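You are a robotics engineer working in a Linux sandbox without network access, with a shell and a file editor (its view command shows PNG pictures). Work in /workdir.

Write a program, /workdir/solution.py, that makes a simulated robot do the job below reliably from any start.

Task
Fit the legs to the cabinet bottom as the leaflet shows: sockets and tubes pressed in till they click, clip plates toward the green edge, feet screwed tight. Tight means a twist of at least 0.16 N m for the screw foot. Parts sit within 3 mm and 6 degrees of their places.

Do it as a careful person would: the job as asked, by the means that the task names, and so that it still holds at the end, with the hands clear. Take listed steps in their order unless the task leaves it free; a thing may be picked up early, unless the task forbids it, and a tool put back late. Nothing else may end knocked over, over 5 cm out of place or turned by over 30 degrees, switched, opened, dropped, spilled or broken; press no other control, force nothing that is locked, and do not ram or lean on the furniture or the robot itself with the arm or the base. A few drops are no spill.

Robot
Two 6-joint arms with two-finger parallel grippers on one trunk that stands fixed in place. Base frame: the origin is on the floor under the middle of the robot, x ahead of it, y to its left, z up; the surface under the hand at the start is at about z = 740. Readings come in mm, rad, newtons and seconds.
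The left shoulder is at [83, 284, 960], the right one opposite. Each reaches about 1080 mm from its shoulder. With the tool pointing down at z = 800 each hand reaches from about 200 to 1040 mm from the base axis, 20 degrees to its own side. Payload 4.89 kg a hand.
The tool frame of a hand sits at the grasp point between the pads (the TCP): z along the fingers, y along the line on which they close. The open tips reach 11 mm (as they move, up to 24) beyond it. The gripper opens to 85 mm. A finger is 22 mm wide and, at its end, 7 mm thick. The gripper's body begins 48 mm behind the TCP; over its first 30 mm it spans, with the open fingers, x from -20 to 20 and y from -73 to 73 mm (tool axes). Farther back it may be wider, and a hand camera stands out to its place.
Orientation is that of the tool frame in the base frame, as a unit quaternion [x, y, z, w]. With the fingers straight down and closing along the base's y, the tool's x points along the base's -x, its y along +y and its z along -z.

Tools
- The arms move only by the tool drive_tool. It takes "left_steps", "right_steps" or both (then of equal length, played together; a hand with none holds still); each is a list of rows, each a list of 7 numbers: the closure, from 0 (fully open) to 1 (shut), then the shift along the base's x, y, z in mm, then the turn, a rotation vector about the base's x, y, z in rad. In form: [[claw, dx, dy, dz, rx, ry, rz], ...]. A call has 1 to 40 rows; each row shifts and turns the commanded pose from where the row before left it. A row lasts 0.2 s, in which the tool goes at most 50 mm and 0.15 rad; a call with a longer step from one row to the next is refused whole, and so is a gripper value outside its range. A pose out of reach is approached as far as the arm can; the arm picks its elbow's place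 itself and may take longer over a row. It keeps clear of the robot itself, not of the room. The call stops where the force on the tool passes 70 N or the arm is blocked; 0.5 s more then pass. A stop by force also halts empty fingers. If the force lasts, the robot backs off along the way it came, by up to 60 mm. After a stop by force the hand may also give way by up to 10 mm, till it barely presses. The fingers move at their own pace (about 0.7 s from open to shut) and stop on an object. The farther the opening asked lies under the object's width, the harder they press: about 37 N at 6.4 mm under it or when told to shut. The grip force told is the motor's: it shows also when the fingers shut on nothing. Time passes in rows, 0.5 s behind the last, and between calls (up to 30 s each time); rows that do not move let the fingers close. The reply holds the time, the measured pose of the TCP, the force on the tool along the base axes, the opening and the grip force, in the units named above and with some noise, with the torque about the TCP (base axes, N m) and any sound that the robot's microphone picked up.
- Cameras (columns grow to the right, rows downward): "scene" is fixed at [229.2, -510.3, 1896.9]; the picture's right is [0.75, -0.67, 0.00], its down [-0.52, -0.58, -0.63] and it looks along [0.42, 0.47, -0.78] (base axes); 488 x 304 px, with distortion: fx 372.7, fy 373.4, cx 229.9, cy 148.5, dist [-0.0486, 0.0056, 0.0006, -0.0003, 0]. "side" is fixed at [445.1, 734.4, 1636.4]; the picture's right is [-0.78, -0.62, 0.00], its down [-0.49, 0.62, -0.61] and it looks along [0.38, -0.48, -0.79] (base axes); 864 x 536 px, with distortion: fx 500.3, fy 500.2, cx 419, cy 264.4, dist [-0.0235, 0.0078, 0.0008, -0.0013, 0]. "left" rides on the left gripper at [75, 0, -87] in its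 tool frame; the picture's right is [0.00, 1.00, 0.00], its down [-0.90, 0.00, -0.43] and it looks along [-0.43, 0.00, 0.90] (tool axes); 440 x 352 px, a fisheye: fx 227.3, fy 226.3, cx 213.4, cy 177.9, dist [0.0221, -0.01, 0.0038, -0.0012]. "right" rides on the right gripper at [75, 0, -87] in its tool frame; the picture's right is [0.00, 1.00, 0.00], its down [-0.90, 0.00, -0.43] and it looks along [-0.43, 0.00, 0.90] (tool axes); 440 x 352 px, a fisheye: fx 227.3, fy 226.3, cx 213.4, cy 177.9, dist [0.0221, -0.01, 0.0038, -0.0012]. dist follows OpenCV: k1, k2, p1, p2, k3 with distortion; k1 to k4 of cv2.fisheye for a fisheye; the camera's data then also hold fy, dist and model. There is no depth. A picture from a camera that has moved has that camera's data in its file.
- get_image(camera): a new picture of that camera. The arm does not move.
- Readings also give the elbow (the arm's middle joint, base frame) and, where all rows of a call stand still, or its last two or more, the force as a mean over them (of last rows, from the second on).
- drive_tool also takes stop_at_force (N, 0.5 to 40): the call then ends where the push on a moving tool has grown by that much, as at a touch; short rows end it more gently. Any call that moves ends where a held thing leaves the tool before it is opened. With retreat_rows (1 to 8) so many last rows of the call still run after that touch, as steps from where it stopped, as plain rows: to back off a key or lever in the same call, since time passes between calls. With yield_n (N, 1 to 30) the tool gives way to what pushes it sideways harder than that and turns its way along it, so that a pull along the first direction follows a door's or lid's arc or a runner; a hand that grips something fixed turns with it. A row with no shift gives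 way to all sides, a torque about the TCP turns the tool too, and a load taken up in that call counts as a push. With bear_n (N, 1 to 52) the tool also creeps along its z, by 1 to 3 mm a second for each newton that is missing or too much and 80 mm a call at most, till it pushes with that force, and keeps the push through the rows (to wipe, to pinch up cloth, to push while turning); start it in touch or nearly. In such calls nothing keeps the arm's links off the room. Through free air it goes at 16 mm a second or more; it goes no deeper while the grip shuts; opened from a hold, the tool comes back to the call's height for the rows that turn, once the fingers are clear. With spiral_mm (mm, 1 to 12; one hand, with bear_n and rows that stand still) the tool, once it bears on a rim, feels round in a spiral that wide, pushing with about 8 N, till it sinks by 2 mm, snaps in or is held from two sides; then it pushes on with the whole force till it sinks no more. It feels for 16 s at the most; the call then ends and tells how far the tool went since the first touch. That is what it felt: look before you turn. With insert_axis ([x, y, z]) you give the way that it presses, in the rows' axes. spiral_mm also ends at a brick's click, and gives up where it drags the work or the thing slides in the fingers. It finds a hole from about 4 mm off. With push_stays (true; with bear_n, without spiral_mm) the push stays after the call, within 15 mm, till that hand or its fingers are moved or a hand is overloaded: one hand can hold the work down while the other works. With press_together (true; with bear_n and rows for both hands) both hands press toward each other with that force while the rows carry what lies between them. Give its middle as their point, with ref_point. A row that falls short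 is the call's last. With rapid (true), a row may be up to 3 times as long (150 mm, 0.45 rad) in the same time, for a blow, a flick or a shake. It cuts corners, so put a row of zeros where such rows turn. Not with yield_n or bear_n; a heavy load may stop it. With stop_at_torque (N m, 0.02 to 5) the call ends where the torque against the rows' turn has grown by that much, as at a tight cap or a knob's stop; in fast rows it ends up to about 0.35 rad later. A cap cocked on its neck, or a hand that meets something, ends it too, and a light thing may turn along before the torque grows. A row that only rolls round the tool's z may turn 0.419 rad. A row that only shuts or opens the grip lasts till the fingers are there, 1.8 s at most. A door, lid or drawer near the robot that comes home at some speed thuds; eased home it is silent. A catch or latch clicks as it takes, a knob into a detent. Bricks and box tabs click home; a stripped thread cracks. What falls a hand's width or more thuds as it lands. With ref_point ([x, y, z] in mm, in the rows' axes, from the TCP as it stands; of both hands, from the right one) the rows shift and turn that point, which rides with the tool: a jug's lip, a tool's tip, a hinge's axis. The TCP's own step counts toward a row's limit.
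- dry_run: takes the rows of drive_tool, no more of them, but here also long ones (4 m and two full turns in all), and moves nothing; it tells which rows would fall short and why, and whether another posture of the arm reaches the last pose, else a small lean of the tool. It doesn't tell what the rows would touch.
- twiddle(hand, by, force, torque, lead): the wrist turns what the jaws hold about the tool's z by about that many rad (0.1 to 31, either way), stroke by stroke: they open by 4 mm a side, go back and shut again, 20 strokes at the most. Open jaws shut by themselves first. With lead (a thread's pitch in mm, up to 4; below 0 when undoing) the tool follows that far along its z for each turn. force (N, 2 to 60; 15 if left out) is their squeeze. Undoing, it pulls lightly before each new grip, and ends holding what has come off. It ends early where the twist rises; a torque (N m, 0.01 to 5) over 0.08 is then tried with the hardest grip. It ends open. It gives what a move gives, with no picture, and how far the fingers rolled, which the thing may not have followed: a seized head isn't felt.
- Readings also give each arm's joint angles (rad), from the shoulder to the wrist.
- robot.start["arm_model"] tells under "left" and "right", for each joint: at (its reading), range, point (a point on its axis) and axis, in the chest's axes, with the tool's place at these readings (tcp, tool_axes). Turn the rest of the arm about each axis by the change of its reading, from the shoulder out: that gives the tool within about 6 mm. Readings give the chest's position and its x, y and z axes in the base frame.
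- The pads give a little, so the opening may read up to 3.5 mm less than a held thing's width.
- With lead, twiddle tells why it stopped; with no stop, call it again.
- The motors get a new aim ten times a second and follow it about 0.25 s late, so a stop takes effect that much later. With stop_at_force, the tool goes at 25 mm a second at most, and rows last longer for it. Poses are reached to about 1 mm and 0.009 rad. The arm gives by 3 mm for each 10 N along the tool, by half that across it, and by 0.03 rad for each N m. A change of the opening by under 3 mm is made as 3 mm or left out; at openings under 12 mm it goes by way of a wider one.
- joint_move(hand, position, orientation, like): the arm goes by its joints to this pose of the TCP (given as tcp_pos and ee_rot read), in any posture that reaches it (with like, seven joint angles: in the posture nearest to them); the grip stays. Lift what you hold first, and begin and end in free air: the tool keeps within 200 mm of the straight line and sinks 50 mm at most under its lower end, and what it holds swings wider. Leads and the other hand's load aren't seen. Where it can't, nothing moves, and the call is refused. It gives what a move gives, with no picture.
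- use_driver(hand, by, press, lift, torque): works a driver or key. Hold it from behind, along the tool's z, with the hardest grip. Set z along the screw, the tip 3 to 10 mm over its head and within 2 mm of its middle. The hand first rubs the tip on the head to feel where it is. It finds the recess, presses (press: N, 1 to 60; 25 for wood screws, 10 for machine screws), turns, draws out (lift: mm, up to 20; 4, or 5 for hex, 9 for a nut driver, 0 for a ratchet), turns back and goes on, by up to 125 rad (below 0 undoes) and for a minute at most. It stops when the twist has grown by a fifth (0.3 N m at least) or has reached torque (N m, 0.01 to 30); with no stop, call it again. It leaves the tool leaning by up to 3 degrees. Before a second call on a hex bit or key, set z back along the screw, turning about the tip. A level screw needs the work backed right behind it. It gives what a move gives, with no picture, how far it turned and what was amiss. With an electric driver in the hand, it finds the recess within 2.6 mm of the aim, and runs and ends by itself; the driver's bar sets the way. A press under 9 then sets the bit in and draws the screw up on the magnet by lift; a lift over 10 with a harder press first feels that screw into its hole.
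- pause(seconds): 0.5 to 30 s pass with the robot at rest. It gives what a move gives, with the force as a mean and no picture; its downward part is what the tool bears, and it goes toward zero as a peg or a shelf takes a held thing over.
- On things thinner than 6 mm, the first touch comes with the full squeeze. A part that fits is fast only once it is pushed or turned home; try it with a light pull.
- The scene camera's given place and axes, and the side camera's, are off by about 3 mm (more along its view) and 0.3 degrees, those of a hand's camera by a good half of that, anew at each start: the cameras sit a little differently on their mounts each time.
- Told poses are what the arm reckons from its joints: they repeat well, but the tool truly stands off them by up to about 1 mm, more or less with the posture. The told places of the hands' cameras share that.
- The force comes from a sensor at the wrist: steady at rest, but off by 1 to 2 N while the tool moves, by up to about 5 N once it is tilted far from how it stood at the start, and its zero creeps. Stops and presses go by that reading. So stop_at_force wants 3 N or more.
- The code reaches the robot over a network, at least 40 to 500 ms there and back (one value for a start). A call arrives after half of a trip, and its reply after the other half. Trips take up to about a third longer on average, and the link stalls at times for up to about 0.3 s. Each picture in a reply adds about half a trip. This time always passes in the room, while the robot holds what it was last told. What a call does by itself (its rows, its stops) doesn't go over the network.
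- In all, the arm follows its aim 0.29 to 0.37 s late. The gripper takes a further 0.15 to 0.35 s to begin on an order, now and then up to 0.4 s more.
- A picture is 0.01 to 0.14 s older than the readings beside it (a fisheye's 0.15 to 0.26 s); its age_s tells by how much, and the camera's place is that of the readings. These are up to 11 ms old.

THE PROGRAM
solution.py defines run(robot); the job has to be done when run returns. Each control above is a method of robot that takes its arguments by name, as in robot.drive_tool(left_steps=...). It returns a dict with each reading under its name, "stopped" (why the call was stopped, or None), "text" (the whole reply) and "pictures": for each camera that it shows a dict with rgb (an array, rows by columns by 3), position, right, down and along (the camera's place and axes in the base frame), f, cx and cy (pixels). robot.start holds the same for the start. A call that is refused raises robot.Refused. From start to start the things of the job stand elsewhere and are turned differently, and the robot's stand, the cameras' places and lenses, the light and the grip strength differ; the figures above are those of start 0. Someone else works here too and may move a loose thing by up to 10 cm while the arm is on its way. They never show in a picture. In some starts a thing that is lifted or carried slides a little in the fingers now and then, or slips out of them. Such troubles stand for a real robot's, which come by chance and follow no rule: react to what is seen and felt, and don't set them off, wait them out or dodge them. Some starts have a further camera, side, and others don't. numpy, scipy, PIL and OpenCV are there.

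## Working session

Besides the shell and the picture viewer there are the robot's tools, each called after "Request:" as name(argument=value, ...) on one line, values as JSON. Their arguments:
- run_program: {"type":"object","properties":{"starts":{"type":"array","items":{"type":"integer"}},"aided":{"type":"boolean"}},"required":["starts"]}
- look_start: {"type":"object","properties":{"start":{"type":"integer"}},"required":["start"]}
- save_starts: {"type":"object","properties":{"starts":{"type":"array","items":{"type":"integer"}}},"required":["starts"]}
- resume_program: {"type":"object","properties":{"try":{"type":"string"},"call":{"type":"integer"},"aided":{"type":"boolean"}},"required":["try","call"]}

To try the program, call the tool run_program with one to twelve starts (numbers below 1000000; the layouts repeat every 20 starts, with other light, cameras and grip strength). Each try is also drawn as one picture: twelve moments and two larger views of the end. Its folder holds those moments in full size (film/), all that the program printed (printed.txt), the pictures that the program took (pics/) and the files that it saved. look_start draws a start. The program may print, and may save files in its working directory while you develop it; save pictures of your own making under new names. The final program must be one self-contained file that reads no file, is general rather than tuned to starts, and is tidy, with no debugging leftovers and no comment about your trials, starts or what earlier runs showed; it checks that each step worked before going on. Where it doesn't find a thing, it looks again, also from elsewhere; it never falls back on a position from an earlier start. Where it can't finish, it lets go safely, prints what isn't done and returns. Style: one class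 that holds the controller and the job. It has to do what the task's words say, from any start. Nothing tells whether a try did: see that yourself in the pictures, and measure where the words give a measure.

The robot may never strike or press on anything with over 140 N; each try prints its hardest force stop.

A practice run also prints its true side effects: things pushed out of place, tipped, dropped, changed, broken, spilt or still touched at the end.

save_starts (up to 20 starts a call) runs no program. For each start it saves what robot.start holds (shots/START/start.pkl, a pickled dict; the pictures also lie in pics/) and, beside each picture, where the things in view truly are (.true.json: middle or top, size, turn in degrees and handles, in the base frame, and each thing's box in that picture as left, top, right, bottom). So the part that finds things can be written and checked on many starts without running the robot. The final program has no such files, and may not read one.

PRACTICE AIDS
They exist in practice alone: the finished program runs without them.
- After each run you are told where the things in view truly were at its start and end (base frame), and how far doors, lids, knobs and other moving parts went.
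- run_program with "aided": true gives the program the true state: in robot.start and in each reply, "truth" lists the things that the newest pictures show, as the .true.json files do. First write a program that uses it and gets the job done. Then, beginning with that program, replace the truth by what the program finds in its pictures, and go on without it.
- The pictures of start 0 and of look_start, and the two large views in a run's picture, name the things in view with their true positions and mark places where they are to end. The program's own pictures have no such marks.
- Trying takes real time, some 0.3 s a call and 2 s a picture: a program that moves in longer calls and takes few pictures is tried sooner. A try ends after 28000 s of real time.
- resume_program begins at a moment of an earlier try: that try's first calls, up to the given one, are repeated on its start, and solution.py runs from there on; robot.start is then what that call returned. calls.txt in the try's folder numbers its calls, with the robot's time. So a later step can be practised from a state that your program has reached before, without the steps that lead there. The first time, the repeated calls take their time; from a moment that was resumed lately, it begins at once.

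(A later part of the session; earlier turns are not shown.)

Request:
run_program(starts=[22,24,25,27,28,29,30,33,34,35,36,37], aided=true)

```text
start 22: the program ran to its end; ended at 1620 s after 584 calls; force stops 1, the hardest at 70 N; side effects: none; picture: runs/023_start22/film.png
truly, at the start (base frame, mm): kickboard clip middle [864.0, 473.0, 749.0], turned -102.0 degrees; kickboard clip middle [860.0, -203.0, 749.0], turned -37.0 degrees; peg socket middle [737.0, 474.0, 760.0], turned -90.0 degrees; leg tube middle [954.0, 525.0, 802.0], turned -72.0 degrees; screw foot middle [639.0, 513.0, 760.0], turned -104.0 degrees; peg socket middle [771.0, -135.0, 760.0], turned -90.0 degrees; leg tube middle [898.0, -121.0, 802.0], turned -86.0 degrees; screw foot middle [693.0, -149.0, 760.0], turned -83.0 degrees; peg socket middle [848.0, 637.0, 760.0], turned -127.0 degrees; leg tube middle [1010.0, 606.0, 802.0], turned -120.0 degrees; screw foot middle [691.0, 614.0, 760.0], turned -101.0 degrees; peg socket middle [759.0, -243.0, 760.0], turned -40.0 degrees; leg tube middle [1020.0, -220.0, 802.0], turned -79.0 degrees; screw foot middle [629.0, -241.0, 760.0], turned -64.0 degrees; cabinet bottom panel middle [794.0, 175.0, 749.0], turned -90.0 degrees
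truly, at the end (base frame, mm): kickboard clip middle [707.0, 364.0, 797.0], turned -89.0 degrees; kickboard clip middle [704.0, -17.0, 797.0], turned -88.0 degrees; peg socket middle [877.0, 363.0, 768.0], turned -90.0 degrees; leg tube middle [877.0, 363.0, 826.0], turned -72.0 degrees; screw foot middle [877.0, 363.0, 888.0], turned -97.0 degrees; peg socket middle [874.0, -17.0, 768.0], turned -90.0 degrees; leg tube middle [874.0, -17.0, 826.0], turned -75.0 degrees; screw foot middle [874.0, -17.0, 888.0], turned -61.0 degrees; peg socket middle [713.0, 364.0, 768.0], turned -90.0 degrees; leg tube middle [713.0, 364.0, 826.0], turned -120.0 degrees; screw foot middle [713.0, 364.0, 888.0], turned -91.0 degrees; peg socket middle [710.0, -16.0, 768.0], turned 0.0 degrees; leg tube middle [710.0, -16.0, 826.0], turned -29.0 degrees; screw foot middle [710.0, -16.0, 888.0], turned 4.0 degrees
Setback: the jaws didn't close on the clip
  at call 220
All legs are fitted.
calls 584 sim 1620.2 real 2259

start 24: the program ran to its end; ended at 1644 s after 581 calls; force stops 0; side effects: none; picture: runs/023_start24/film.png
truly, at the start (base frame, mm): kickboard clip middle [945.0, 477.0, 749.0], turned -81.0 degrees; kickboard clip middle [906.0, -201.0, 749.0], turned -37.0 degrees; peg socket middle [719.0, 492.0, 760.0], turned -89.0 degrees; leg tube middle [925.0, 539.0, 802.0], turned -86.0 degrees; screw foot middle [637.0, 476.0, 760.0], turned -101.0 degrees; peg socket middle [763.0, -142.0, 760.0], turned -112.0 degrees; leg tube middle [976.0, -99.0, 802.0], turned -59.0 degrees; screw foot middle [676.0, -143.0, 760.0], turned -92.0 degrees; peg socket middle [742.0, 604.0, 760.0], turned -120.0 degrees; leg tube middle [927.0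, 635.0, 802.0], turned -77.0 degrees; screw foot middle [648.0, 613.0, 760.0], turned -72.0 degrees; peg socket middle [720.0, -269.0, 760.0], turned -96.0 degrees; leg tube middle [1038.0, -148.0, 802.0], turned -70.0 degrees; screw foot middle [642.0, -275.0, 760.0], turned -91.0 degrees; cabinet bottom panel middle [794.0, 175.0, 749.0], turned -90.0 degrees
truly, at the end (base frame, mm): kickboard clip middle [712.0, 368.0, 797.0], turned -91.0 degrees; kickboard clip middle [699.0, -11.0, 797.0], turned -91.0 degrees; peg socket middle [882.0, 363.0, 768.0], turned -92.0 degrees; leg tube middle [882.0, 363.0, 826.0], turned -84.0 degrees; screw foot middle [882.0, 363.0, 888.0], turned -95.0 degrees; peg socket middle [869.0, -17.0, 768.0], turned -92.0 degrees; leg tube middle [869.0, -17.0, 826.0], turned -61.0 degrees; screw foot middle [869.0, -17.0, 888.0], turned -83.0 degrees; peg socket middle [718.0, 368.0, 768.0], turned -92.0 degrees; leg tube middle [718.0, 368.0, 826.0], turned -78.0 degrees; screw foot middle [718.0, 368.0, 888.0], turned -64.0 degrees; peg socket middle [705.0, -12.0, 768.0], turned -2.0 degrees; leg tube middle [705.0, -12.0, 826.0], turned -51.0 degrees; screw foot middle [705.0, -12.0, 888.0], turned -12.0 degrees
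Setback: the socket met something over its place
  at call 45
Setback: the socket isn't seen between the pads
  at call 47
Setback: the socket doesn't go on as it is held
  at call 47
Setback: the socket slipped out of the left hand
  at call 49
Setback: the tube stuck on its way down
  at call 183
All legs are fitted.
calls 581 sim 1643.8 real 2234

start 25: the program ran to its end; ended at 1451 s after 525 calls; force stops 0; side effects: none; picture: runs/023_start25/film.png
truly, at the start (base frame, mm): kickboard clip middle [869.0, 590.0, 749.0], turned -118.0 degrees; kickboard clip middle [826.0, -198.0, 749.0], turned -87.0 degrees; peg socket middle [777.0, 508.0, 760.0], turned -91.0 degrees; leg tube middle [937.0, 495.0, 802.0], turned -113.0 degrees; screw foot middle [630.0, 506.0, 760.0], turned -105.0 degrees; peg socket middle [777.0, -131.0, 760.0], turned -93.0 degrees; leg tube middle [974.0, -122.0, 802.0], turned -96.0 degrees; screw foot middle [621.0, -166.0, 760.0], turned -95.0 degrees; peg socket middle [778.0, 623.0, 760.0], turned -95.0 degrees; leg tube middle [1009.0, 598.0, 802.0], turned -115.0 degrees; screw foot middle [666.0, 603.0, 760.0], turned -90.0 degrees; peg socket middle [823.0, -289.0, 760.0], turned -108.0 degrees; leg tube middle [924.0, -192.0, 802.0], turned -74.0 degrees; screw foot middle [643.0, -251.0, 760.0], turned -118.0 degrees; cabinet bottom panel middle [794.0, 175.0, 749.0], turned -90.0 degrees
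truly, at the end (base frame, mm): kickboard clip middle [709.0, 365.0, 797.0], turned -90.0 degrees; kickboard clip middle [707.0, -15.0, 797.0], turned -90.0 degrees; peg socket middle [879.0, 364.0, 768.0], turned -90.0 degrees; leg tube middle [879.0, 364.0, 826.0], turned -113.0 degrees; screw foot middle [879.0, 364.0, 888.0], turned -94.0 degrees; peg socket middle [877.0, -16.0, 768.0], turned -90.0 degrees; leg tube middle [713.0, -15.0, 826.0], turned -76.0 degrees; screw foot middle [877.0, -16.0, 888.0], turned -49.0 degrees; peg socket middle [715.0, 365.0, 768.0], turned -90.0 degrees; leg tube middle [715.0, 365.0, 826.0], turned -115.0 degrees; screw foot middle [715.0, 365.0, 888.0], turned -82.0 degrees; peg socket middle [713.0, -15.0, 768.0], turned 0.0 degrees; leg tube middle [877.0, -16.0, 826.0], turned -34.0 degrees; screw foot middle [713.0, -15.0, 888.0], turned -58.0 degrees
All legs are fitted.
calls 525 sim 1451.4 real 2030

start 27: the program ran to its end; ended at 1508 s after 549 calls; force stops 0; side effects: none; picture: runs/023_start27/film.png
truly, at the start (base frame, mm): kickboard clip middle [846.0, 489.0, 749.0], turned -106.0 degrees; kickboard clip middle [796.0, -223.0, 749.0], turned -61.0 degrees; peg socket middle [762.0, 498.0, 760.0], turned -91.0 degrees; leg tube middle [928.0, 479.0, 802.0], turned -89.0 degrees; screw foot middle [684.0, 510.0, 760.0], turned -76.0 degrees; peg socket middle [768.0, -135.0, 760.0], turned -78.0 degrees; leg tube middle [1030.0, -105.0, 802.0], turned -127.0 degrees; screw foot middle [628.0, -161.0, 760.0], turned -84.0 degrees; peg socket middle [779.0, 631.0, 760.0], turned -80.0 degrees; leg tube middle [951.0, 565.0, 802.0], turned -125.0 degrees; screw foot middle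 [666.0, 607.0, 760.0], turned -73.0 degrees; peg socket middle [875.0, -276.0, 760.0], turned -98.0 degrees; leg tube middle [954.0, -277.0, 802.0], turned -98.0 degrees; screw foot middle [626.0, -238.0, 760.0], turned -88.0 degrees; cabinet bottom panel middle [794.0, 175.0, 749.0], turned -90.0 degrees
truly, at the end (base frame, mm): kickboard clip middle [710.0, 362.0, 797.0], turned -90.0 degrees; kickboard clip middle [706.0, -18.0, 797.0], turned -89.0 degrees; peg socket middle [880.0, 360.0, 768.0], turned -90.0 degrees; leg tube middle [880.0, 360.0, 826.0], turned -89.0 degrees; screw foot middle [880.0, 360.0, 888.0], turned -67.0 degrees; peg socket middle [876.0, -20.0, 768.0], turned -90.0 degrees; leg tube middle [876.0, -20.0, 826.0], turned -127.0 degrees; screw foot middle [876.0, -20.0, 888.0], turned -11.0 degrees; peg socket middle [716.0, 362.0, 768.0], turned -90.0 degrees; leg tube middle [716.0, 362.0, 826.0], turned -125.0 degrees; screw foot middle [716.0, 362.0, 888.0], turned -65.0 degrees; peg socket middle [712.0, -18.0, 768.0], turned 0.0 degrees; leg tube middle [712.0, -18.0, 826.0], turned -18.0 degrees; screw foot middle [712.0, -18.0, 888.0], turned -36.0 degrees
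Setback: a socket isn't where it was
  at call 75
All legs are fitted.
calls 549 sim 1508.0 real 2047

start 28: the program ran to its end; ended at 1584 s after 550 calls; force stops 0; side effects: none; picture: runs/023_start28/film.png
truly, at the start (base frame, mm): kickboard clip middle [857.0, 544.0, 749.0], turned -129.0 degrees; kickboard clip middle [927.0, -214.0, 749.0], turned -60.0 degrees; peg socket middle [763.0, 492.0, 760.0], turned -65.0 degrees; leg tube middle [890.0, 479.0, 802.0], turned -87.0 degrees; screw foot middle [662.0, 508.0, 760.0], turned -94.0 degrees; peg socket middle [747.0, -153.0, 760.0], turned -95.0 degrees; leg tube middle [857.0, -120.0, 802.0], turned -93.0 degrees; screw foot middle [641.0, -132.0, 760.0], turned -90.0 degrees; peg socket middle [844.0, 628.0, 760.0], turned -86.0 degrees; leg tube middle [1025.0, 572.0, 802.0], turned -85.0 degrees; screw foot middle [656.0, 602.0, 760.0], turned -94.0 degrees; peg socket middle [741.0, -255.0, 760.0], turned -109.0 degrees; leg tube middle [1024.0, -119.0, 802.0], turned -92.0 degrees; screw foot middle [625.0, -236.0, 760.0], turned -105.0 degrees; cabinet bottom panel middle [794.0, 175.0, 749.0], turned -90.0 degrees
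truly, at the end (base frame, mm): kickboard clip middle [709.0, 365.0, 797.0], turned -92.0 degrees; kickboard clip middle [708.0, -15.0, 797.0], turned -86.0 degrees; peg socket middle [880.0, 364.0, 768.0], turned -90.0 degrees; leg tube middle [880.0, 364.0, 826.0], turned -87.0 degrees; screw foot middle [880.0, 364.0, 888.0], turned -86.0 degrees; peg socket middle [878.0, -16.0, 768.0], turned -90.0 degrees; leg tube middle [878.0, -16.0, 826.0], turned -84.0 degrees; screw foot middle [878.0, -16.0, 888.0], turned -58.0 degrees; peg socket middle [716.0, 365.0, 768.0], turned -90.0 degrees; leg tube middle [716.0, 365.0, 826.0], turned -95.0 degrees; screw foot middle [716.0, 365.0, 888.0], turned -84.0 degrees; peg socket middle [714.0, -15.0, 768.0], turned -90.0 degrees; leg tube middle [714.0, -15.0, 826.0], turned -81.0 degrees; screw foot middle [714.0, -15.0, 888.0], turned -46.0 degrees
All legs are fitted.
calls 550 sim 1583.8 real 2328

start 29: the program ran to its end; ended at 1548 s after 529 calls; force stops 0; side effects: none; picture: runs/023_start29/film.png
truly, at the start (base frame, mm): kickboard clip middle [935.0, 516.0, 749.0], turned -125.0 degrees; kickboard clip middle [853.0, -191.0, 749.0], turned -60.0 degrees; peg socket middle [759.0, 490.0, 760.0], turned -86.0 degrees; leg tube middle [1051.0, 429.0, 802.0], turned -107.0 degrees; screw foot middle [663.0, 469.0, 760.0], turned -92.0 degrees; peg socket middle [762.0, -136.0, 760.0], turned -102.0 degrees; leg tube middle [881.0, -117.0, 802.0], turned -55.0 degrees; screw foot middle [656.0, -130.0, 760.0], turned -76.0 degrees; peg socket middle [845.0, 627.0, 760.0], turned -73.0 degrees; leg tube middle [1022.0, 553.0, 802.0], turned -67.0 degrees; screw foot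 middle [665.0, 603.0, 760.0], turned -72.0 degrees; peg socket middle [775.0, -282.0, 760.0], turned -68.0 degrees; leg tube middle [890.0, -267.0, 802.0], turned -90.0 degrees; screw foot middle [675.0, -260.0, 760.0], turned -78.0 degrees; cabinet bottom panel middle [794.0, 175.0, 749.0], turned -90.0 degrees
truly, at the end (base frame, mm): kickboard clip middle [709.0, 364.0, 797.0], turned -89.0 degrees; kickboard clip middle [707.0, -15.0, 797.0], turned -90.0 degrees; peg socket middle [879.0, 364.0, 768.0], turned -90.0 degrees; leg tube middle [715.0, 364.0, 826.0], turned -108.0 degrees; screw foot middle [879.0, 364.0, 888.0], turned -83.0 degrees; peg socket middle [877.0, -16.0, 768.0], turned -90.0 degrees; leg tube middle [877.0, -16.0, 826.0], turned -45.0 degrees; screw foot middle [877.0, -16.0, 888.0], turned -49.0 degrees; peg socket middle [715.0, 364.0, 768.0], turned -90.0 degrees; leg tube middle [879.0, 364.0, 826.0], turned -67.0 degrees; screw foot middle [715.0, 364.0, 888.0], turned -63.0 degrees; peg socket middle [713.0, -16.0, 768.0], turned 0.0 degrees; leg tube middle [713.0, -16.0, 826.0], turned -10.0 degrees; screw foot middle [713.0, -16.0, 888.0], turned -9.0 degrees
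All legs are fitted.
calls 529 sim 1547.8 real 2220

start 30: the program ran to its end; ended at 2174 s after 850 calls; force stops 0; side effects: none; picture: runs/023_start30/film.png
truly, at the start (base frame, mm): kickboard clip middle [877.0, 561.0, 749.0], turned -91.0 degrees; kickboard clip middle [932.0, -195.0, 749.0], turned -83.0 degrees; peg socket middle [772.0, 514.0, 760.0], turned -85.0 degrees; leg tube middle [958.0, 464.0, 802.0], turned -104.0 degrees; screw foot middle [695.0, 499.0, 760.0], turned -87.0 degrees; peg socket middle [767.0, -151.0, 760.0], turned -95.0 degrees; leg tube middle [849.0, -111.0, 802.0], turned -84.0 degrees; screw foot middle [680.0, -162.0, 760.0], turned -79.0 degrees; peg socket middle [770.0, 590.0, 760.0], turned -94.0 degrees; leg tube middle [882.0, 638.0, 802.0], turned -70.0 degrees; screw foot middle [674.0, 622.0, 760.0], turned -56.0 degrees; peg socket middle [729.0, -280.0, 760.0], turned -105.0 degrees; leg tube middle [899.0, -266.0, 802.0], turned -81.0 degrees; screw foot middle [618.0, -264.0, 760.0], turned -94.0 degrees; cabinet bottom panel middle [794.0, 175.0, 749.0], turned -90.0 degrees
truly, at the end (base frame, mm): kickboard clip middle [706.0, 368.0, 797.0], turned -89.0 degrees; kickboard clip middle [712.0, -11.0, 797.0], turned -89.0 degrees; peg socket middle [876.0, 371.0, 768.0], turned -89.0 degrees; leg tube middle [876.0, 371.0, 826.0], turned -99.0 degrees; screw foot middle [876.0, 371.0, 888.0], turned -76.0 degrees; peg socket middle [882.0, -9.0, 768.0], turned -89.0 degrees; leg tube middle [882.0, -9.0, 826.0], turned -73.0 degrees; screw foot middle [718.0, -11.0, 888.0], turned -60.0 degrees; peg socket middle [712.0, 369.0, 768.0], turned -89.0 degrees; leg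 tube middle [712.0, 369.0, 826.0], turned -68.0 degrees; screw foot middle [712.0, 369.0, 888.0], turned -46.0 degrees; peg socket middle [718.0, -11.0, 768.0], turned 1.0 degrees; leg tube middle [718.0, -11.0, 826.0], turned 10.0 degrees; screw foot middle [618.0, -264.0, 760.0], turned -94.0 degrees
faults {('weak', 'socket', 1): 11, ('weak', 'socket', 3): 11, ('weak', 'tube', 3): 12, ('askew', 'clip', 1): -12, ('askew', 'clip', 2): 10}
Setback: the left hand was stopped on its way: stopped in row 3 (left hand): the held thing left the tool; the commanded pose is now the measured one
  at call 59
Setback: the right hand was stopped on its way: stopped in row 2 (right hand): the held thing left the tool; the commanded pose is now the measured one
  at call 146
Setback: the right hand was stopped on its way: stopped in row 2 (right hand): the held thing left the tool; the commanded pose is now the measured one
  at call 284
Setback: the right hand fell short of a pose
  at call 288
Setback: the right hand was stopped on its way: stopped in row 3 (right hand): the held thing left the tool; the commanded pose is now the measured one
  at call 321
Setback: the right hand fell short of a pose
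  at call 325
Setback: the right hand was stopped on its way: stopped in row 3 (right hand): the held thing left the tool; the commanded pose is now the measured one
  at call 358
Setback: the right hand fell short of a pose
  at call 362
Setback: the right hand was stopped on its way: stopped in row 3 (right hand): the held thing left the tool; the commanded pose is now the measured one
  at call 396
Setback: the right hand was stopped on its way: stopped in row 3 (right hand): the held thing left the tool; the commanded pose is now the measured one
  at call 432
Setback: the right hand was stopped on its way: stopped in row 3 (right hand): the held thing left the tool; the commanded pose is now the measured one
  at call 467
Setback: the right hand fell short of a pose
  at call 471
Setback: the right hand was stopped on its way: stopped in row 4 (right hand): the held thing left the tool; the commanded pose is now the measured one
  at call 504
Setback: the right hand fell short of a pose
  at call 508
Setback: the right hand was stopped on its way: stopped in row 4 (right hand): the held thing left the tool; the commanded pose is now the measured one
  at call 541
Setback: the right hand fell short of a pose
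  at call 546
Not done: rear right tube, rear right foot
calls 850 sim 2174.4 real 2498

start 33: the program ran to its end; ended at 1537 s after 538 calls; force stops 0; side effects: none; picture: runs/023_start33/film.png
truly, at the start (base frame, mm): kickboard clip middle [832.0, 567.0, 749.0], turned -133.0 degrees; kickboard clip middle [847.0, -137.0, 749.0], turned -70.0 degrees; peg socket middle [743.0, 502.0, 760.0], turned -73.0 degrees; leg tube middle [985.0, 516.0, 802.0], turned -79.0 degrees; screw foot middle [633.0, 495.0, 760.0], turned -76.0 degrees; peg socket middle [743.0, -160.0, 760.0], turned -97.0 degrees; leg tube middle [946.0, -167.0, 802.0], turned -110.0 degrees; screw foot middle [639.0, -154.0, 760.0], turned -106.0 degrees; peg socket middle [750.0, 613.0, 760.0], turned -78.0 degrees; leg tube middle [924.0, 507.0, 802.0], turned -111.0 degrees; screw foot middle [663.0, 607.0, 760.0], turned -57.0 degrees; peg socket middle [748.0, -287.0, 760.0], turned -43.0 degrees; leg tube middle [857.0, -286.0, 802.0], turned -99.0 degrees; screw foot middle [651.0, -247.0, 760.0], turned -117.0 degrees; cabinet bottom panel middle [794.0, 175.0, 749.0], turned -90.0 degrees
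truly, at the end (base frame, mm): kickboard clip middle [706.0, 360.0, 797.0], turned -89.0 degrees; kickboard clip middle [706.0, -20.0, 797.0], turned -88.0 degrees; peg socket middle [877.0, 360.0, 768.0], turned -90.0 degrees; leg tube middle [713.0, 360.0, 826.0], turned -79.0 degrees; screw foot middle [877.0, 360.0, 888.0], turned -67.0 degrees; peg socket middle [877.0, -20.0, 768.0], turned -90.0 degrees; leg tube middle [877.0, -20.0, 826.0], turned -90.0 degrees; screw foot middle [877.0, -20.0, 888.0], turned -93.0 degrees; peg socket middle [713.0, 360.0, 768.0], turned -90.0 degrees; leg tube middle [877.0, 360.0, 826.0], turned -111.0 degrees; screw foot middle [713.0, 360.0, 888.0], turned -49.0 degrees; peg socket middle [713.0, -20.0, 768.0], turned 0.0 degrees; leg tube middle [713.0, -20.0, 826.0], turned -29.0 degrees; screw foot middle [713.0, -20.0, 888.0], turned -57.0 degrees
All legs are fitted.
calls 538 sim 1537.0 real 2223

start 34: the program ran to its end; ended at 1464 s after 534 calls; force stops 0; side effects: none; picture: runs/023_start34/film.png
truly, at the start (base frame, mm): kickboard clip middle [849.0, 543.0, 749.0], turned -115.0 degrees; kickboard clip middle [925.0, -135.0, 749.0], turned -62.0 degrees; peg socket middle [768.0, 498.0, 760.0], turned -101.0 degrees; leg tube middle [845.0, 466.0, 802.0], turned -78.0 degrees; screw foot middle [633.0, 498.0, 760.0], turned -89.0 degrees; peg socket middle [755.0, -151.0, 760.0], turned -78.0 degrees; leg tube middle [997.0, -73.0, 802.0], turned -82.0 degrees; screw foot middle [671.0, -151.0, 760.0], turned -108.0 degrees; peg socket middle [837.0, 633.0, 760.0], turned -120.0 degrees; leg tube middle [922.0, 527.0, 802.0], turned -106.0 degrees; screw foot middle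 [676.0, 576.0, 760.0], turned -107.0 degrees; peg socket middle [789.0, -289.0, 760.0], turned -43.0 degrees; leg tube middle [940.0, -258.0, 802.0], turned -111.0 degrees; screw foot middle [626.0, -259.0, 760.0], turned -73.0 degrees
truly, at the end (base frame, mm): kickboard clip middle [708.0, 362.0, 797.0], turned -89.0 degrees; kickboard clip middle [708.0, -19.0, 797.0], turned -88.0 degrees; peg socket middle [878.0, 362.0, 768.0], turned -90.0 degrees; leg tube middle [878.0, 362.0, 826.0], turned -78.0 degrees; screw foot middle [878.0, 362.0, 888.0], turned -83.0 degrees; peg socket middle [879.0, -18.0, 768.0], turned -90.0 degrees; leg tube middle [879.0, -18.0, 826.0], turned -91.0 degrees; screw foot middle [879.0, -18.0, 888.0], turned -76.0 degrees; peg socket middle [714.0, 362.0, 768.0], turned -90.0 degrees; leg tube middle [714.0, 362.0, 826.0], turned -105.0 degrees; screw foot middle [714.0, 362.0, 888.0], turned -96.0 degrees; peg socket middle [715.0, -18.0, 768.0], turned 0.0 degrees; leg tube middle [715.0, -18.0, 826.0], turned -20.0 degrees; screw foot middle [715.0, -18.0, 888.0], turned 4.0 degrees
All legs are fitted.
calls 534 sim 1464.4 real 2051

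start 35: the program ran to its end; ended at 1526 s after 549 calls; force stops 0; side effects: none; picture: runs/023_start35/film.png
truly, at the start (base frame, mm): kickboard clip middle [863.0, 544.0, 749.0], turned -112.0 degrees; kickboard clip middle [901.0, -187.0, 749.0], turned -47.0 degrees; peg socket middle [768.0, 508.0, 760.0], turned -83.0 degrees; leg tube middle [868.0, 471.0, 802.0], turned -70.0 degrees; screw foot middle [679.0, 487.0, 760.0], turned -59.0 degrees; peg socket middle [776.0, -136.0, 760.0], turned -93.0 degrees; leg tube middle [898.0, -117.0, 802.0], turned -116.0 degrees; screw foot middle [682.0, -141.0, 760.0], turned -114.0 degrees; peg socket middle [829.0, 619.0, 760.0], turned -84.0 degrees; leg tube middle [926.0, 491.0, 802.0], turned -92.0 degrees; screw foot middle [684.0, 633.0, 760.0], turned -73.0 degrees; peg socket middle [843.0, -275.0, 760.0], turned -63.0 degrees; leg tube middle [1002.0, -183.0, 802.0], turned -56.0 degrees; screw foot middle [648.0, -239.0, 760.0], turned -106.0 degrees
truly, at the end (base frame, mm): kickboard clip middle [709.0, 367.0, 797.0], turned -90.0 degrees; kickboard clip middle [707.0, -14.0, 797.0], turned -87.0 degrees; peg socket middle [879.0, 366.0, 768.0], turned -90.0 degrees; leg tube middle [879.0, 366.0, 826.0], turned -70.0 degrees; screw foot middle [879.0, 366.0, 888.0], turned -48.0 degrees; peg socket middle [877.0, -14.0, 768.0], turned -90.0 degrees; leg tube middle [877.0, -14.0, 826.0], turned -106.0 degrees; screw foot middle [877.0, -14.0, 888.0], turned -100.0 degrees; peg socket middle [715.0, 366.0, 768.0], turned -90.0 degrees; leg tube middle [715.0, 366.0, 826.0], turned -93.0 degrees; screw foot middle [715.0, 366.0, 888.0], turned -63.0 degrees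; peg socket middle [713.0, -14.0, 768.0], turned 0.0 degrees; leg tube middle [713.0, -14.0, 826.0], turned -26.0 degrees; screw foot middle [713.0, -14.0, 888.0], turned -59.0 degrees
All legs are fitted.
calls 549 sim 1525.8 real 2180

start 36: the program ran to its end; ended at 2119 s after 786 calls; force stops 1, the hardest at 70 N; side effects: none; picture: runs/023_start36/film.png
truly, at the start (base frame, mm): kickboard clip middle [861.0, 527.0, 749.0], turned -107.0 degrees; kickboard clip middle [907.0, -179.0, 749.0], turned -64.0 degrees; peg socket middle [767.0, 490.0, 760.0], turned -65.0 degrees; leg tube middle [1047.0, 465.0, 802.0], turned -56.0 degrees; screw foot middle [646.0, 514.0, 760.0], turned -95.0 degrees; peg socket middle [775.0, -145.0, 760.0], turned -99.0 degrees; leg tube middle [911.0, -115.0, 802.0], turned -97.0 degrees; screw foot middle [687.0, -134.0, 760.0], turned -105.0 degrees; peg socket middle [760.0, 630.0, 760.0], turned -83.0 degrees; leg tube middle [840.0, 652.0, 802.0], turned -109.0 degrees; screw foot middle [631.0, 603.0, 760.0], turned -116.0 degrees; peg socket middle [765.0, -235.0, 760.0], turned -65.0 degrees; leg tube middle [932.0, -259.0, 802.0], turned -70.0 degrees; screw foot middle [672.0, -286.0, 760.0], turned -72.0 degrees; cabinet bottom panel middle [794.0, 175.0, 749.0], turned -90.0 degrees
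truly, at the end (base frame, mm): kickboard clip middle [707.0, 342.0, 797.0], turned -91.0 degrees; kickboard clip middle [701.0, -38.0, 797.0], turned -88.0 degrees; peg socket middle [877.0, 339.0, 768.0], turned -91.0 degrees; leg tube middle [713.0, 342.0, 826.0], turned -57.0 degrees; screw foot middle [877.0, 339.0, 888.0], turned -67.0 degrees; peg socket middle [871.0, -41.0, 768.0], turned -91.0 degrees; leg tube middle [707.0, -38.0, 826.0], turned -88.0 degrees; screw foot middle [707.0, -38.0, 888.0], turned -87.0 degrees; peg socket middle [713.0, 342.0, 768.0], turned -91.0 degrees; leg tube middle [877.0, 339.0, 826.0], turned -130.0 degrees; screw foot middle [713.0, 342.0, 888.0], turned -112.0 degrees; peg socket middle [707.0, -38.0, 768.0], turned -1.0 degrees; leg tube middle [932.0, -259.0, 802.0], turned -70.0 degrees; screw foot middle [672.0, -286.0, 760.0], turned -72.0 degrees
faults {('weak', 'socket', 1): 11, ('weak', 'socket', 3): 11, ('weak', 'tube', 3): 12, ('askew', 'clip', 1): -12, ('askew', 'clip', 2): 10}
Setback: the right hand was stopped on its way: stopped in row 3 (right hand): the held thing left the tool; the commanded pose is now the measured one
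  at call 113
Setback: the right hand was stopped on its way: stopped in row 4 (right hand): the held thing left the tool; the commanded pose is now the measured one
  at call 150
Setback: the right hand was stopped on its way: stopped in row 3 (right hand): the held thing left the tool; the commanded pose is now the measured one
  at call 188
Setback: the right hand was stopped on its way: stopped in row 3 (right hand): the held thing left the tool; the commanded pose is now the measured one
  at call 223
Setback: the right hand was stopped on its way: stopped in row 3 (right hand): the held thing left the tool; the commanded pose is now the measured one
  at call 259
Setback: the right hand was stopped on its way: stopped in row 4 (right hand): the held thing left the tool; the commanded pose is now the measured one
  at call 294
Setback: the right hand was stopped on its way: stopped in row 3 (right hand): the held thing left the tool; the commanded pose is now the measured one
  at call 332
Setback: the right hand was stopped on its way: stopped in row 3 (right hand): the held thing left the tool; the commanded pose is now the measured one
  at call 368
Setback: the jaws didn't close on the foot
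  at call 624
Not done: rear right socket, rear right tube, rear right foot
calls 786 sim 2118.9 real 2502

start 37: the program ran to its end; ended at 1612 s after 590 calls; force stops 0; side effects: none; picture: runs/023_start37/film.png
truly, at the start (base frame, mm): kickboard clip middle [838.0, 472.0, 749.0], turned -145.0 degrees; kickboard clip middle [887.0, -141.0, 749.0], turned -68.0 degrees; peg socket middle [752.0, 489.0, 760.0], turned -94.0 degrees; leg tube middle [978.0, 508.0, 802.0], turned -116.0 degrees; screw foot middle [631.0, 480.0, 760.0], turned -78.0 degrees; peg socket middle [801.0, -121.0, 760.0], turned -92.0 degrees; leg tube middle [1007.0, -103.0, 802.0], turned -106.0 degrees; screw foot middle [689.0, -149.0, 760.0], turned -122.0 degrees; peg socket middle [781.0, 628.0, 760.0], turned -106.0 degrees; leg tube middle [932.0, 630.0, 802.0], turned -84.0 degrees; screw foot middle [687.0, 573.0, 760.0], turned -117.0 degrees; peg socket middle [790.0, -278.0, 760.0], turned -68.0 degrees; leg tube middle [896.0, -266.0, 802.0], turned -82.0 degrees; screw foot middle [681.0, -252.0, 760.0], turned -89.0 degrees; cabinet bottom panel middle [794.0, 175.0, 749.0], turned -90.0 degrees
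truly, at the end (base frame, mm): kickboard clip middle [706.0, 365.0, 797.0], turned -90.0 degrees; kickboard clip middle [707.0, -16.0, 797.0], turned -90.0 degrees; peg socket middle [876.0, 365.0, 768.0], turned -90.0 degrees; leg tube middle [876.0, 365.0, 826.0], turned -115.0 degrees; screw foot middle [876.0, 365.0, 888.0], turned -68.0 degrees; peg socket middle [877.0, -15.0, 768.0], turned -90.0 degrees; leg tube middle [877.0, -15.0, 826.0], turned -97.0 degrees; screw foot middle [877.0, -15.0, 888.0], turned -103.0 degrees; peg socket middle [712.0, 364.0, 768.0], turned -90.0 degrees; leg tube middle [712.0, 364.0, 826.0], turned -84.0 degrees; screw foot middle [712.0, 364.0, 888.0], turned -108.0 degrees; peg socket middle [713.0, -16.0, 768.0], turned 0.0 degrees; leg tube middle [713.0, -16.0, 826.0], turned 18.0 degrees; screw foot middle [713.0, -16.0, 888.0], turned -18.0 degrees
Setback: the jaws didn't close on the clip
  at call 205
Setback: a foot isn't where it was
  at call 258
All legs are fitted.
calls 590 sim 1611.8 real 2220
```

```bash
cd /workdir; show(){ awk -v a=$2 -v b=$3 '$1>=a && $1<=b' runs/023_start$1/calls.log | cut -c1-${4:-200}; echo; }; show 30 42 62; show 30 272 290; show 24 36 52 240
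```

```text
42 HAND socket share 0.88 moved [0.5 0.  0.3] [0.  0.1 0.2] err [ 1.2 -0.6  0.9] yaw -0.6 tilt 0.2/0 | prior err [ 0.6 -0.7  0.6] yaw -0.7 tilt 0.1/0
42 HOLES 3 [ 0.39  0.21 -0.13]
43 96.1 l 8  [877.3, 365.4, 813.9] [-0.1, 0.1, -0.0] F [0.3, 0.0, -0.2] T 0.0 w 41.9 37.5 
44 98.2 l 7 {'stop_at_force': 4.0} [877.5, 365.6, 800.4] [-0.1, 0.1, -0.0] F [-0.1, 0.0, 0.2] T 0.02 w 41.9 37.9 
45 100.6 l 11 {'stop_at_force': 4.0} [877.8, 365.3, 793.6] [-0.2, 0.0, 0.0] F [0.4, -0.2, 0.9] T 0.0 w 41.9 37.6 ['stopped in row 9 (left hand): the force on the tool changed by as much as w']
46 103.3 l 10 {'bear_n': 10} [877.9, 365.3, 792.5] [-0.2, 0.0, 0.0] F [-2.5, -0.2, 9.8] T -0.01 w 41.9 37.2 
47 120.2 l 10 {'bear_n': 11, 'spiral_mm': 4} [874.3, 366.1, 789.5] [3.1, 0.0, -0.2] F [2.9, 5.3, 3.7] T -0.32 w 41.9 37.6 ['the left tool went since the first touch: [-3.5, 0.9, -3.1]']
48 122.9 l 10 {'bear_n': 11} [874.3, 366.0, 789.5] [3.1, -0.2, -0.1] F [0.5, 5.1, 11.4] T -0.29 w 41.9 37.9 
48 SET socket rear left rim True click False off [-2.9  0.9 -0.1]
49 125.2 l 3  [874.2, 366.1, 789.5] [3.1, -0.2, -0.1] F [-0.5, -0.4, -0.4] T 0.0 w 59.7 0.0 
50 126.9 l 5  [872.4, 364.2, 832.9] [3.6, -0.2, -0.1] F [0.2, -0.3, -0.7] T -0.01 w 59.7 0.1 
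51 128.4 l 4  [874.3, 365.5, 839.3] [3.1, -0.2, -0.1] F [-0.4, -0.4, -0.8] T -0.02 w 59.7 0.1 
52 131.1 l 10  [848.2, 365.6, 918.2] [0.3, -14.8, -0.1] F [0.1, 0.2, -0.6] T 0.0 w 59.7 0.1 
53 132.8 l 3  [848.1, 365.6, 918.2] [0.3, -14.8, -0.1] F [0.2, 0.2, -0.7] T 0.0 w 85.1 0.1 
54 CHECK socket share 0.99 [-2.3  0.9  1. ] yaw 0.6
55 134.8 l 3  [848.1, 365.6, 918.2] [0.3, -14.8, -0.1] F [0.1, 0.4, -0.7] T -0.01 w 29.0 0.1 
56 137.7 l 11  [875.4, 365.6, 830.0] [0.1, 0.2, 0.1] F [-0.8, 0.2, 0.1] T 0.02 w 29.0 0.1 
57 140.8 l 18 {'stop_at_force': 4.0} [875.5, 365.8, 815.9] [0.1, 0.2, 0.0] F [-0.3, 0.1, 0.7] T 0.02 w 29.0 0.1 ['stopped in row 13 (left hand): the force on the tool changed by as much as ']
58 144.1 l 10 {'bear_n': 52.0} [875.5, 365.6, 811.0] [0.1, -0.5, -0.0] F [-13.8, -1.4, 51.4] T 0.02 w 28.7 12.5 ['heard: snap']
58 PRESS True True -0.25 [-13.8  -1.4  51.4]
59 145.1 l 4  [875.6, 366.4, 811.1] [-0.3, 0.3, 0.2] F [-0.4, 0.0, -0.3] T 0.0 w 38.9 0.0 ['stopped in row 3 (left hand): the held thing left the tool; the commanded p']
59 SETBACK the left hand was stopped on its way: stopped in row 3 (left hand): the held thing left the tool; the commanded pose is now the measured one
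60 146.2 l 2  [875.5, 366.2, 811.5] [-0.3, 0.3, 0.1] F [-0.2, -0.7, 1.0] T -0.01 w 30.0 0.6 
61 148.1 l 3  [875.5, 366.2, 811.5] [-0.3, 0.3, 0.1] F [-0.4, 0.0, -0.3] T 0.0 w 47.9 0.0 
62 149.8 l 5  [876.1, 366.2, 861.0] [-0.3, 0.3, 0.1] F [-0.6, -0.3, 0.0] T 0.0 w 47.9 0.1 

272 619.4 r 13 {'stop_at_force': 4.0} [880.1, -10.9, 870.1] [11.0, -10.1, 0.3] F [-0.5, -0.9, 0.7] T 0.02 w 33.3 37.2 ['stopped in row 7 (right hand): the force on the tool changed by as much as ']
273 622.1 r 10 {'bear_n': 12} [880.2, -10.8, 869.9] [11.1, -10.2, 0.2] F [-1.2, -1.3, 11.7] T 0.04 w 33.3 37.4 
273 SET tube rear right rim False click False off [0.5 0.1 0.8]
274 624.6 r 3  [880.2, -10.8, 870.1] [11.0, -10.0, 0.2] F [-0.8, -1.1, 0.4] T 0.04 w 51.2 0.2 
275 626.3 r 5  [871.4, -12.8, 912.2] [11.1, -10.1, -0.3] F [-0.4, -0.7, -0.7] T 0.01 w 51.2 0.1 
276 627.8 r 4  [871.5, -13.0, 919.1] [11.5, -10.1, 0.3] F [-0.7, -0.7, -1.0] T 0.0 w 51.2 0.0 
277 630.1 r 8  [850.8, -10.3, 940.3] [-0.0, -15.1, 0.1] F [0.0, -0.8, -0.4] T 0.04 w 51.2 0.0 
278 632.0 r 3  [850.8, -10.3, 940.3] [-0.0, -15.1, 0.1] F [0.1, -0.9, -0.4] T 0.05 w 85.1 0.1 
279 CHECK tube share 0.60 [-0.2  0.4  0.9] yaw 1.0
280 634.4 r 3  [850.8, -10.3, 940.3] [-0.0, -15.1, 0.1] F [-0.1, -1.2, -0.4] T 0.06 w 21.1 0.0 
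281 637.3 r 11  [878.4, -9.8, 925.2] [0.0, -5.2, 0.0] F [-0.7, -0.7, 0.1] T 0.02 w 21.1 0.1 
282 640.2 r 18 {'stop_at_force': 4.0} [878.9, -10.0, 912.6] [0.0, -5.2, 0.0] F [-0.4, -0.9, 0.7] T 0.01 w 21.1 0.1 ['stopped in row 11 (right hand): the force on the tool changed by as much as']
283 643.9 r 10 {'bear_n': 52.0} [878.2, -10.2, 911.0] [-0.0, -6.3, 0.1] F [-3.1, -2.9, 52.1] T 0.0 w 21.4 36.2 ['heard: snap']
283 PRESS True True -1.78 [-3.1 -2.9 52.1]
284 645.3 r 4  [878.3, -10.0, 911.4] [0.1, -3.9, -0.0] F [0.8, -0.9, 0.9] T 0.01 w 21.1 0.1 ['stopped in row 2 (right hand): the held thing left the tool; the commanded ']
284 SETBACK the right hand was stopped on its way: stopped in row 2 (right hand): the held thing left the tool; the commanded pose is now the measured one
285 646.4 l 2  [431.6, 624.4, 1058.7] [0.1, -0.1, -0.1] F [-1.1, 0.3, -0.9] T 0.0 w 51.2 0.0 
286 647.5 r 2  [878.4, -10.0, 911.4] [0.1, -3.9, -0.0] F [-0.4, -0.9, 0.6] T 0.0 w 21.1 0.0 
287 649.4 r 3  [879.3, -9.8, 910.3] [0.1, -3.9, -0.0] F [-0.3, -0.9, 0.1] T 0.02 w 39.3 0.1 
288 650.5 r 5  [874.3, -11.0, 951.3] [0.1, -4.4, 0.2] F [-0.6, -1.4, -0.3] T 0.0 w 39.3 0.0 ['right hand out of reach, approached as far as the arm can: row 2 (row 2: jo']
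288 SETBACK the right hand fell short of a pose
289 655.7 r 21  [429.7, -266.5, 1058.1] [0.1, 0.1, -0.1] F [0.1, -0.7, -0.6] T 0.01 w 39.3 0.1 
290 657.6 l 3  [431.6, 624.3, 1058.7] [0.1, -0.1, -0.1] F [-1.1, 0.2, -0.1] T 0.0 w 85.1 0.1 

36 PICK socket left w 41.5 [1. 0.] share 0.94 moved [ 0.3 -0.5 -0.1] err [-0.3 -1.5  0.6] yaw -0.4 tilt 0.0/0
37 83.4 l 4  [718.2, 491.4, 833.0] [0.5, 0.2, 0.1] F [0.6, 0.4, -0.2] T 0.02 w 67.2 0.0 
38 87.3 l 16 {'stop_at_force': 4.0} [718.4, 491.2, 778.1] [0.5, 0.2, 0.1] F [-0.3, 0.0, 0.0] T 0.01 w 67.2 0.0 
39 89.2 l 3  [718.6, 491.2, 778.3] [0.6, -0.1, -0.1] F [0.2, 0.0, 2.4] T 0.02 w 42.0 36.5 
40 90.8 l 4  [718.3, 491.3, 802.6] [0.6, 0.0, -0.1] F [-0.2, -0.1, -1.0] T -0.01 w 42.0 36.7 
41 94.0 l 12  [876.7, 290.3, 815.0] [-0.0, -0.5, 0.1] F [-0.2, 0.6, -1.1] T 0.0 w 42.0 36.5 
42 HAND socket share 0.91 moved [ 1.1 -0.1 -0.8] [-0.   0.3  0.2] err [ 0.9 -0.7 -0.5] yaw 0.1 tilt 0.1/0 | prior err [-0.3 -0.6  0.3] yaw -0.0 tilt 0.3/0
42 HOLES 3 [ 0.39 -1.35 -0.88]
43 96.9 l 8  [875.7, 363.8, 815.1] [0.0, -0.5, 0.0] F [-0.2, -1.0, -0.2] T 0.01 w 42.0 37.2 
44 98.1 l 7 {'stop_at_force': 4.0} [875.7, 363.8, 815.0] [-0.1, -0.5, 0.1] F [0.5, -0.9, -0.3] T -0.01 w 42.0 36.4 ['stopped in row 3 (left hand): the force on the tool changed by as much as w']
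45 99.0 l 1  [875.7, 363.8, 815.0] [-0.1, -0.3, 0.1] F [0.3, -0.7, -0.4] T -0.01 w 42.0 36.1 
45 SETBACK the socket met something over its place
46 100.7 l 5  [875.2, 289.8, 815.2] [-0.5, -0.5, 0.1] F [-0.4, 0.1, -0.2] T 0.01 w 42.0 36.1 
47 HAND socket share 0.25
47 SETBACK the socket isn't seen between the pads
47 SETBACK the socket doesn't go on as it is held
48 102.3 l 2  [875.1, 289.8, 815.2] [-0.5, -0.5, 0.1] F [-0.6, 0.3, -0.2] T 0.0 w 42.0 36.5 
49 103.8 l 32  [869.4, 281.7, 822.3] [-7.6, -0.4, 0.1] F [0.4, 0.3, -0.8] T 0.0 w 28.8 1.6 ['stopped in row 5 (left hand): the held thing left the tool; the commanded p']
49 SETBACK the socket slipped out of the left hand
50 104.9 r 2  [429.0, -269.9, 1058.3] [-0.2, 0.2, -0.1] F [-0.1, -0.8, -0.3] T 0.0 w 85.2 0.0 
51 107.2 l 3  [869.3, 281.9, 822.2] [-7.6, -0.4, 0.1] F [0.1, 0.2, -0.9] T 0.0 w 85.2 0.1 
52 110.7 l 14  [733.6, 284.2, 1029.9] [-0.1, -0.1, 0.1] F [1.3, 0.0, -1.0] T 0.0 w 85.2 0.2 
```

```bash
cd /workdir; show(){ awk -v a=$2 -v b=$3 '$1>=a && $1<=b' runs/023_start$1/calls.log | cut -c1-${4:-200}; echo; }; show 24 174 191; show 22 214 220; show 37 199 205; grep -n "force on the tool\b.*pass\|passed\|70 N" runs/023_start22/calls.log runs/023_start36/calls.log | cut -c1-260; grep -hE "^[0-9]+ (CHECK clip|RIGHT|FAULT)" runs/023_start30/calls.log runs/023_start36/calls.log
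```

```text
174 416.3 l 12  [875.2, 290.6, 912.4] [-1.1, -0.0, -0.2] F [0.0, 0.9, -1.6] T 0.01 w 33.6 36.4 
175 HAND tube share 0.81 moved [ 0.2 -0.   0.9] [ 0.  -0.1  0. ] err [-0.8 -0.5  0.4] yaw -0.0 tilt 0.2/0 | prior err [-0.8 -0.5 -0.5] yaw 0.0 tilt 0.2/0
175 LEG rear left share 0.91 moved [ 3.1 -3.  -0. ] at [879.5 362.1 757.6] lean [0. 0.]
176 419.0 l 8  [879.9, 363.1, 911.4] [-0.8, -0.0, -0.1] F [0.2, 0.5, -0.9] T 0.01 w 33.2 37.2 
177 421.2 l 7 {'stop_at_force': 4.0} [879.2, 362.8, 898.2] [-0.8, -0.0, -0.1] F [-0.4, 1.1, -0.9] T 0.01 w 33.2 36.1 
178 424.1 l 11 {'stop_at_force': 4.0} [878.9, 363.0, 887.8] [-0.8, -0.0, -0.1] F [0.0, 0.4, -0.4] T 0.02 w 33.2 36.6 
179 426.1 l 7 {'stop_at_force': 4.0} [878.8, 363.4, 876.4] [-0.8, 0.0, 0.0] F [-1.1, 0.5, 0.0] T 0.0 w 33.2 36.7 ['stopped in row 7 (left hand): the force on the tool changed by as much as w']
180 427.7 l 15 {'stop_at_force': 4.0} [878.7, 363.4, 876.3] [-0.8, 0.0, 0.0] F [-0.8, 0.7, 0.6] T 0.01 w 33.2 35.8 ['stopped in row 4 (left hand): the force on the tool changed by as much as w']
181 445.0 l 10 {'bear_n': 10, 'spiral_mm': 4} [877.9, 363.5, 876.0] [0.3, -0.1, -0.6] F [-1.3, -2.0, 5.6] T -0.01 w 33.2 36.5 ['the left tool went since the first touch: [-0.9, 0.3, -0.1]']
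181 SET tube rear left rim False click False off [-1.5  0.6  6. ]
182 446.5 l 4  [878.9, 363.9, 906.2] [-1.9, 0.4, 0.5] F [1.2, 0.7, -1.6] T -0.02 w 33.2 36.5 
183 448.0 l 4  [879.7, 363.2, 911.5] [-1.0, 0.0, 0.0] F [0.0, 0.7, -1.4] T 0.0 w 33.2 36.3 
183 SETBACK the tube stuck on its way down
184 449.8 l 5  [878.5, 287.8, 911.1] [-1.0, 0.0, 0.0] F [0.3, 1.0, -0.7] T 0.01 w 33.2 36.4 
185 HAND tube share 0.76 moved [ 0.1  0.1 -4.2] [ 0.  -0.1 -0. ] err [-0.2 -0.9  1.1] yaw -0.0 tilt 0.1/0 | prior err [-0.3 -1.   5.3] yaw -0.0 tilt 0.0/0
185 LEG rear left share 0.93 moved [-0.1 -0.7 -0. ] at [879.4 361.4 757.6] lean [0. 0.]
186 452.4 l 8  [879.6, 362.1, 915.5] [-1.0, 0.0, 0.0] F [-0.6, 0.3, -0.9] T 0.0 w 33.2 36.5 
187 454.6 l 7 {'stop_at_force': 4.0} [879.7, 362.3, 902.2] [-1.0, 0.0, 0.0] F [0.2, 0.2, -0.1] T 0.0 w 33.2 36.8 
188 457.5 l 11 {'stop_at_force': 4.0} [879.0, 362.0, 891.7] [-1.0, 0.2, -0.0] F [-1.1, 1.0, -0.9] T 0.02 w 33.2 36.4 
189 459.6 l 7 {'stop_at_force': 4.0} [879.2, 362.3, 879.2] [-1.0, 0.5, -0.1] F [-1.9, 0.4, -1.2] T 0.01 w 33.2 36.4 
190 461.3 l 13 {'stop_at_force': 4.0} [879.0, 362.0, 876.2] [-1.0, 0.3, 0.2] F [-0.4, 0.4, -0.5] T -0.01 w 33.2 36.3 ['stopped in row 5 (left hand): the force on the tool changed by as much as w']
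191 462.6 l 3  [879.4, 362.5, 876.2] [-1.0, 0.6, -0.0] F [-1.4, -0.3, -0.4] T 0.0 w 33.2 36.5 

214 471.2 l 5  [821.6, 481.3, 835.9] [-11.8, -15.1, 0.1] F [-1.1, -0.1, 0.6] T 0.03 w 70.0 0.0 
215 PICK clip left w 44 [-12.  15.] share 0.81 moved [ 0.1 -0.4 -0.2] err [-0.2 -1.4  1.5] yaw -0.7 tilt 0.0/0
216 473.0 l 4  [825.5, 480.8, 821.1] [-12.8, -15.1, 0.1] F [-0.8, 0.3, 0.1] T 0.03 w 70.0 0.1 
217 476.9 l 16 {'stop_at_force': 4.0} [839.6, 478.1, 767.9] [-12.8, -15.1, 0.1] F [-1.4, 0.3, 0.5] T 0.03 w 70.0 0.1 
218 479.3 l 3  [839.7, 478.0, 768.0] [-12.9, -15.2, -0.0] F [-0.9, 0.4, 0.0] T 0.02 w 0.0 39.3 
219 481.5 l 3  [839.7, 478.0, 768.0] [-12.9, -15.2, -0.0] F [-0.8, 0.2, 0.1] T 0.03 w 70.8 0.0 
220 483.2 l 5  [821.3, 482.4, 836.0] [-12.9, -15.2, -0.0] F [-0.9, 0.5, 0.3] T -0.02 w 70.8 0.1 
220 SETBACK the jaws didn't close on the clip

199 449.2 l 5  [812.6, 508.6, 833.0] [-55.0, -15.2, -0.0] F [-0.3, 1.3, 1.3] T -0.01 w 69.8 0.0 
200 PICK clip left w 44 [-55.  15.] share 0.82 moved [ 1.  -1.2  0.4] err [ 0.9 -1.2 -0.2] yaw -0.2 tilt 0.0/0
201 450.9 l 4  [815.9, 504.5, 819.4] [-55.0, -15.2, -0.0] F [-0.4, 1.2, 1.6] T 0.01 w 69.8 0.0 
202 454.8 l 16 {'stop_at_force': 4.0} [824.7, 492.9, 766.1] [-55.0, -15.2, -0.0] F [-0.7, 0.9, 0.9] T 0.0 w 69.8 0.1 
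203 456.9 l 3  [824.8, 492.8, 766.3] [-55.0, -14.9, -0.0] F [-0.8, 0.9, 1.2] T 0.01 w 0.0 31.6 
204 459.1 l 3  [824.8, 492.8, 766.2] [-55.0, -14.9, -0.0] F [-0.9, 0.8, 1.4] T 0.01 w 70.6 0.0 
205 460.8 l 5  [814.5, 507.3, 833.8] [-55.0, -14.9, -0.0] F [-0.3, 1.2, 0.5] T -0.02 w 70.6 0.1 
205 SETBACK the jaws didn't close on the clip

runs/023_start22/calls.log:42:53 115.5 l 10 {'bear_n': 50.0} [877.7, 364.8, 785.3] [-0.5, -5.5, 0.0] F [-5.3, 1.1, 3.7] T 0.04 w 42.0 48.5 ['heard: snap', 'stopped in row 7 (left hand): the force on the tool passed its limit at 70 ']
runs/023_start36/calls.log:49:58 149.3 l 10 {'bear_n': 52.0} [875.7, 362.6, 811.4] [0.0, 0.1, 0.2] F [-1.3, 0.7, 2.7] T -0.04 w 29.2 0.0 ['heard: snap', 'stopped in row 6 (left hand): the force on the tool passed its limit at 70 ']
40 FAULT weak
126 FAULT weak
265 FAULT weak
603 FAULT askew
614 CHECK clip share 0.42 [ 0.1 -0.   0.5] yaw -10.5
618 RIGHT [-10.49  25.  ] [ 0.83 25.  ] 43.6 [-1.6  0.9 -0.7]
625 CHECK clip share 0.36 [ 0.1 -0.1  0.9] yaw 0.9
651 FAULT askew
834 CHECK clip share 0.30 [ 0.1 -0.   0.6] yaw 0.6
838 CHECK clip share 0.32 [ 0.1 -0.   0.4] yaw 10.6
842 RIGHT [10.58 40.  ] [ 0.83 40.  ] 43.6 [ 0.3 -0.4  1.6]
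849 CHECK clip share 0.29 [0.1 0.2 0.3] yaw 1.3
40 FAULT weak
92 FAULT weak
464 FAULT weak
498 FAULT askew
509 CHECK clip share 0.39 [0.2 0.2 0.6] yaw -12.3
513 RIGHT [-12.27  25.  ] [-0.82 25.  ] 43.6 [1.2 1.6 0.2]
523 CHECK clip share 0.38 [0.1 0.1 0.5] yaw -0.7
549 FAULT askew
770 CHECK clip share 0.30 [0.1 0.1 0.3] yaw -0.9
774 CHECK clip share 0.35 [ 0.1 -0.2  0.4] yaw 9.7
778 RIGHT [ 9.73 35.  ] [-0.94 35.  ] 43.9 [ 0.6 -3.5  1.5]
785 CHECK clip share 0.32 [ 0.1 -0.1  0.4] yaw 1.1
```

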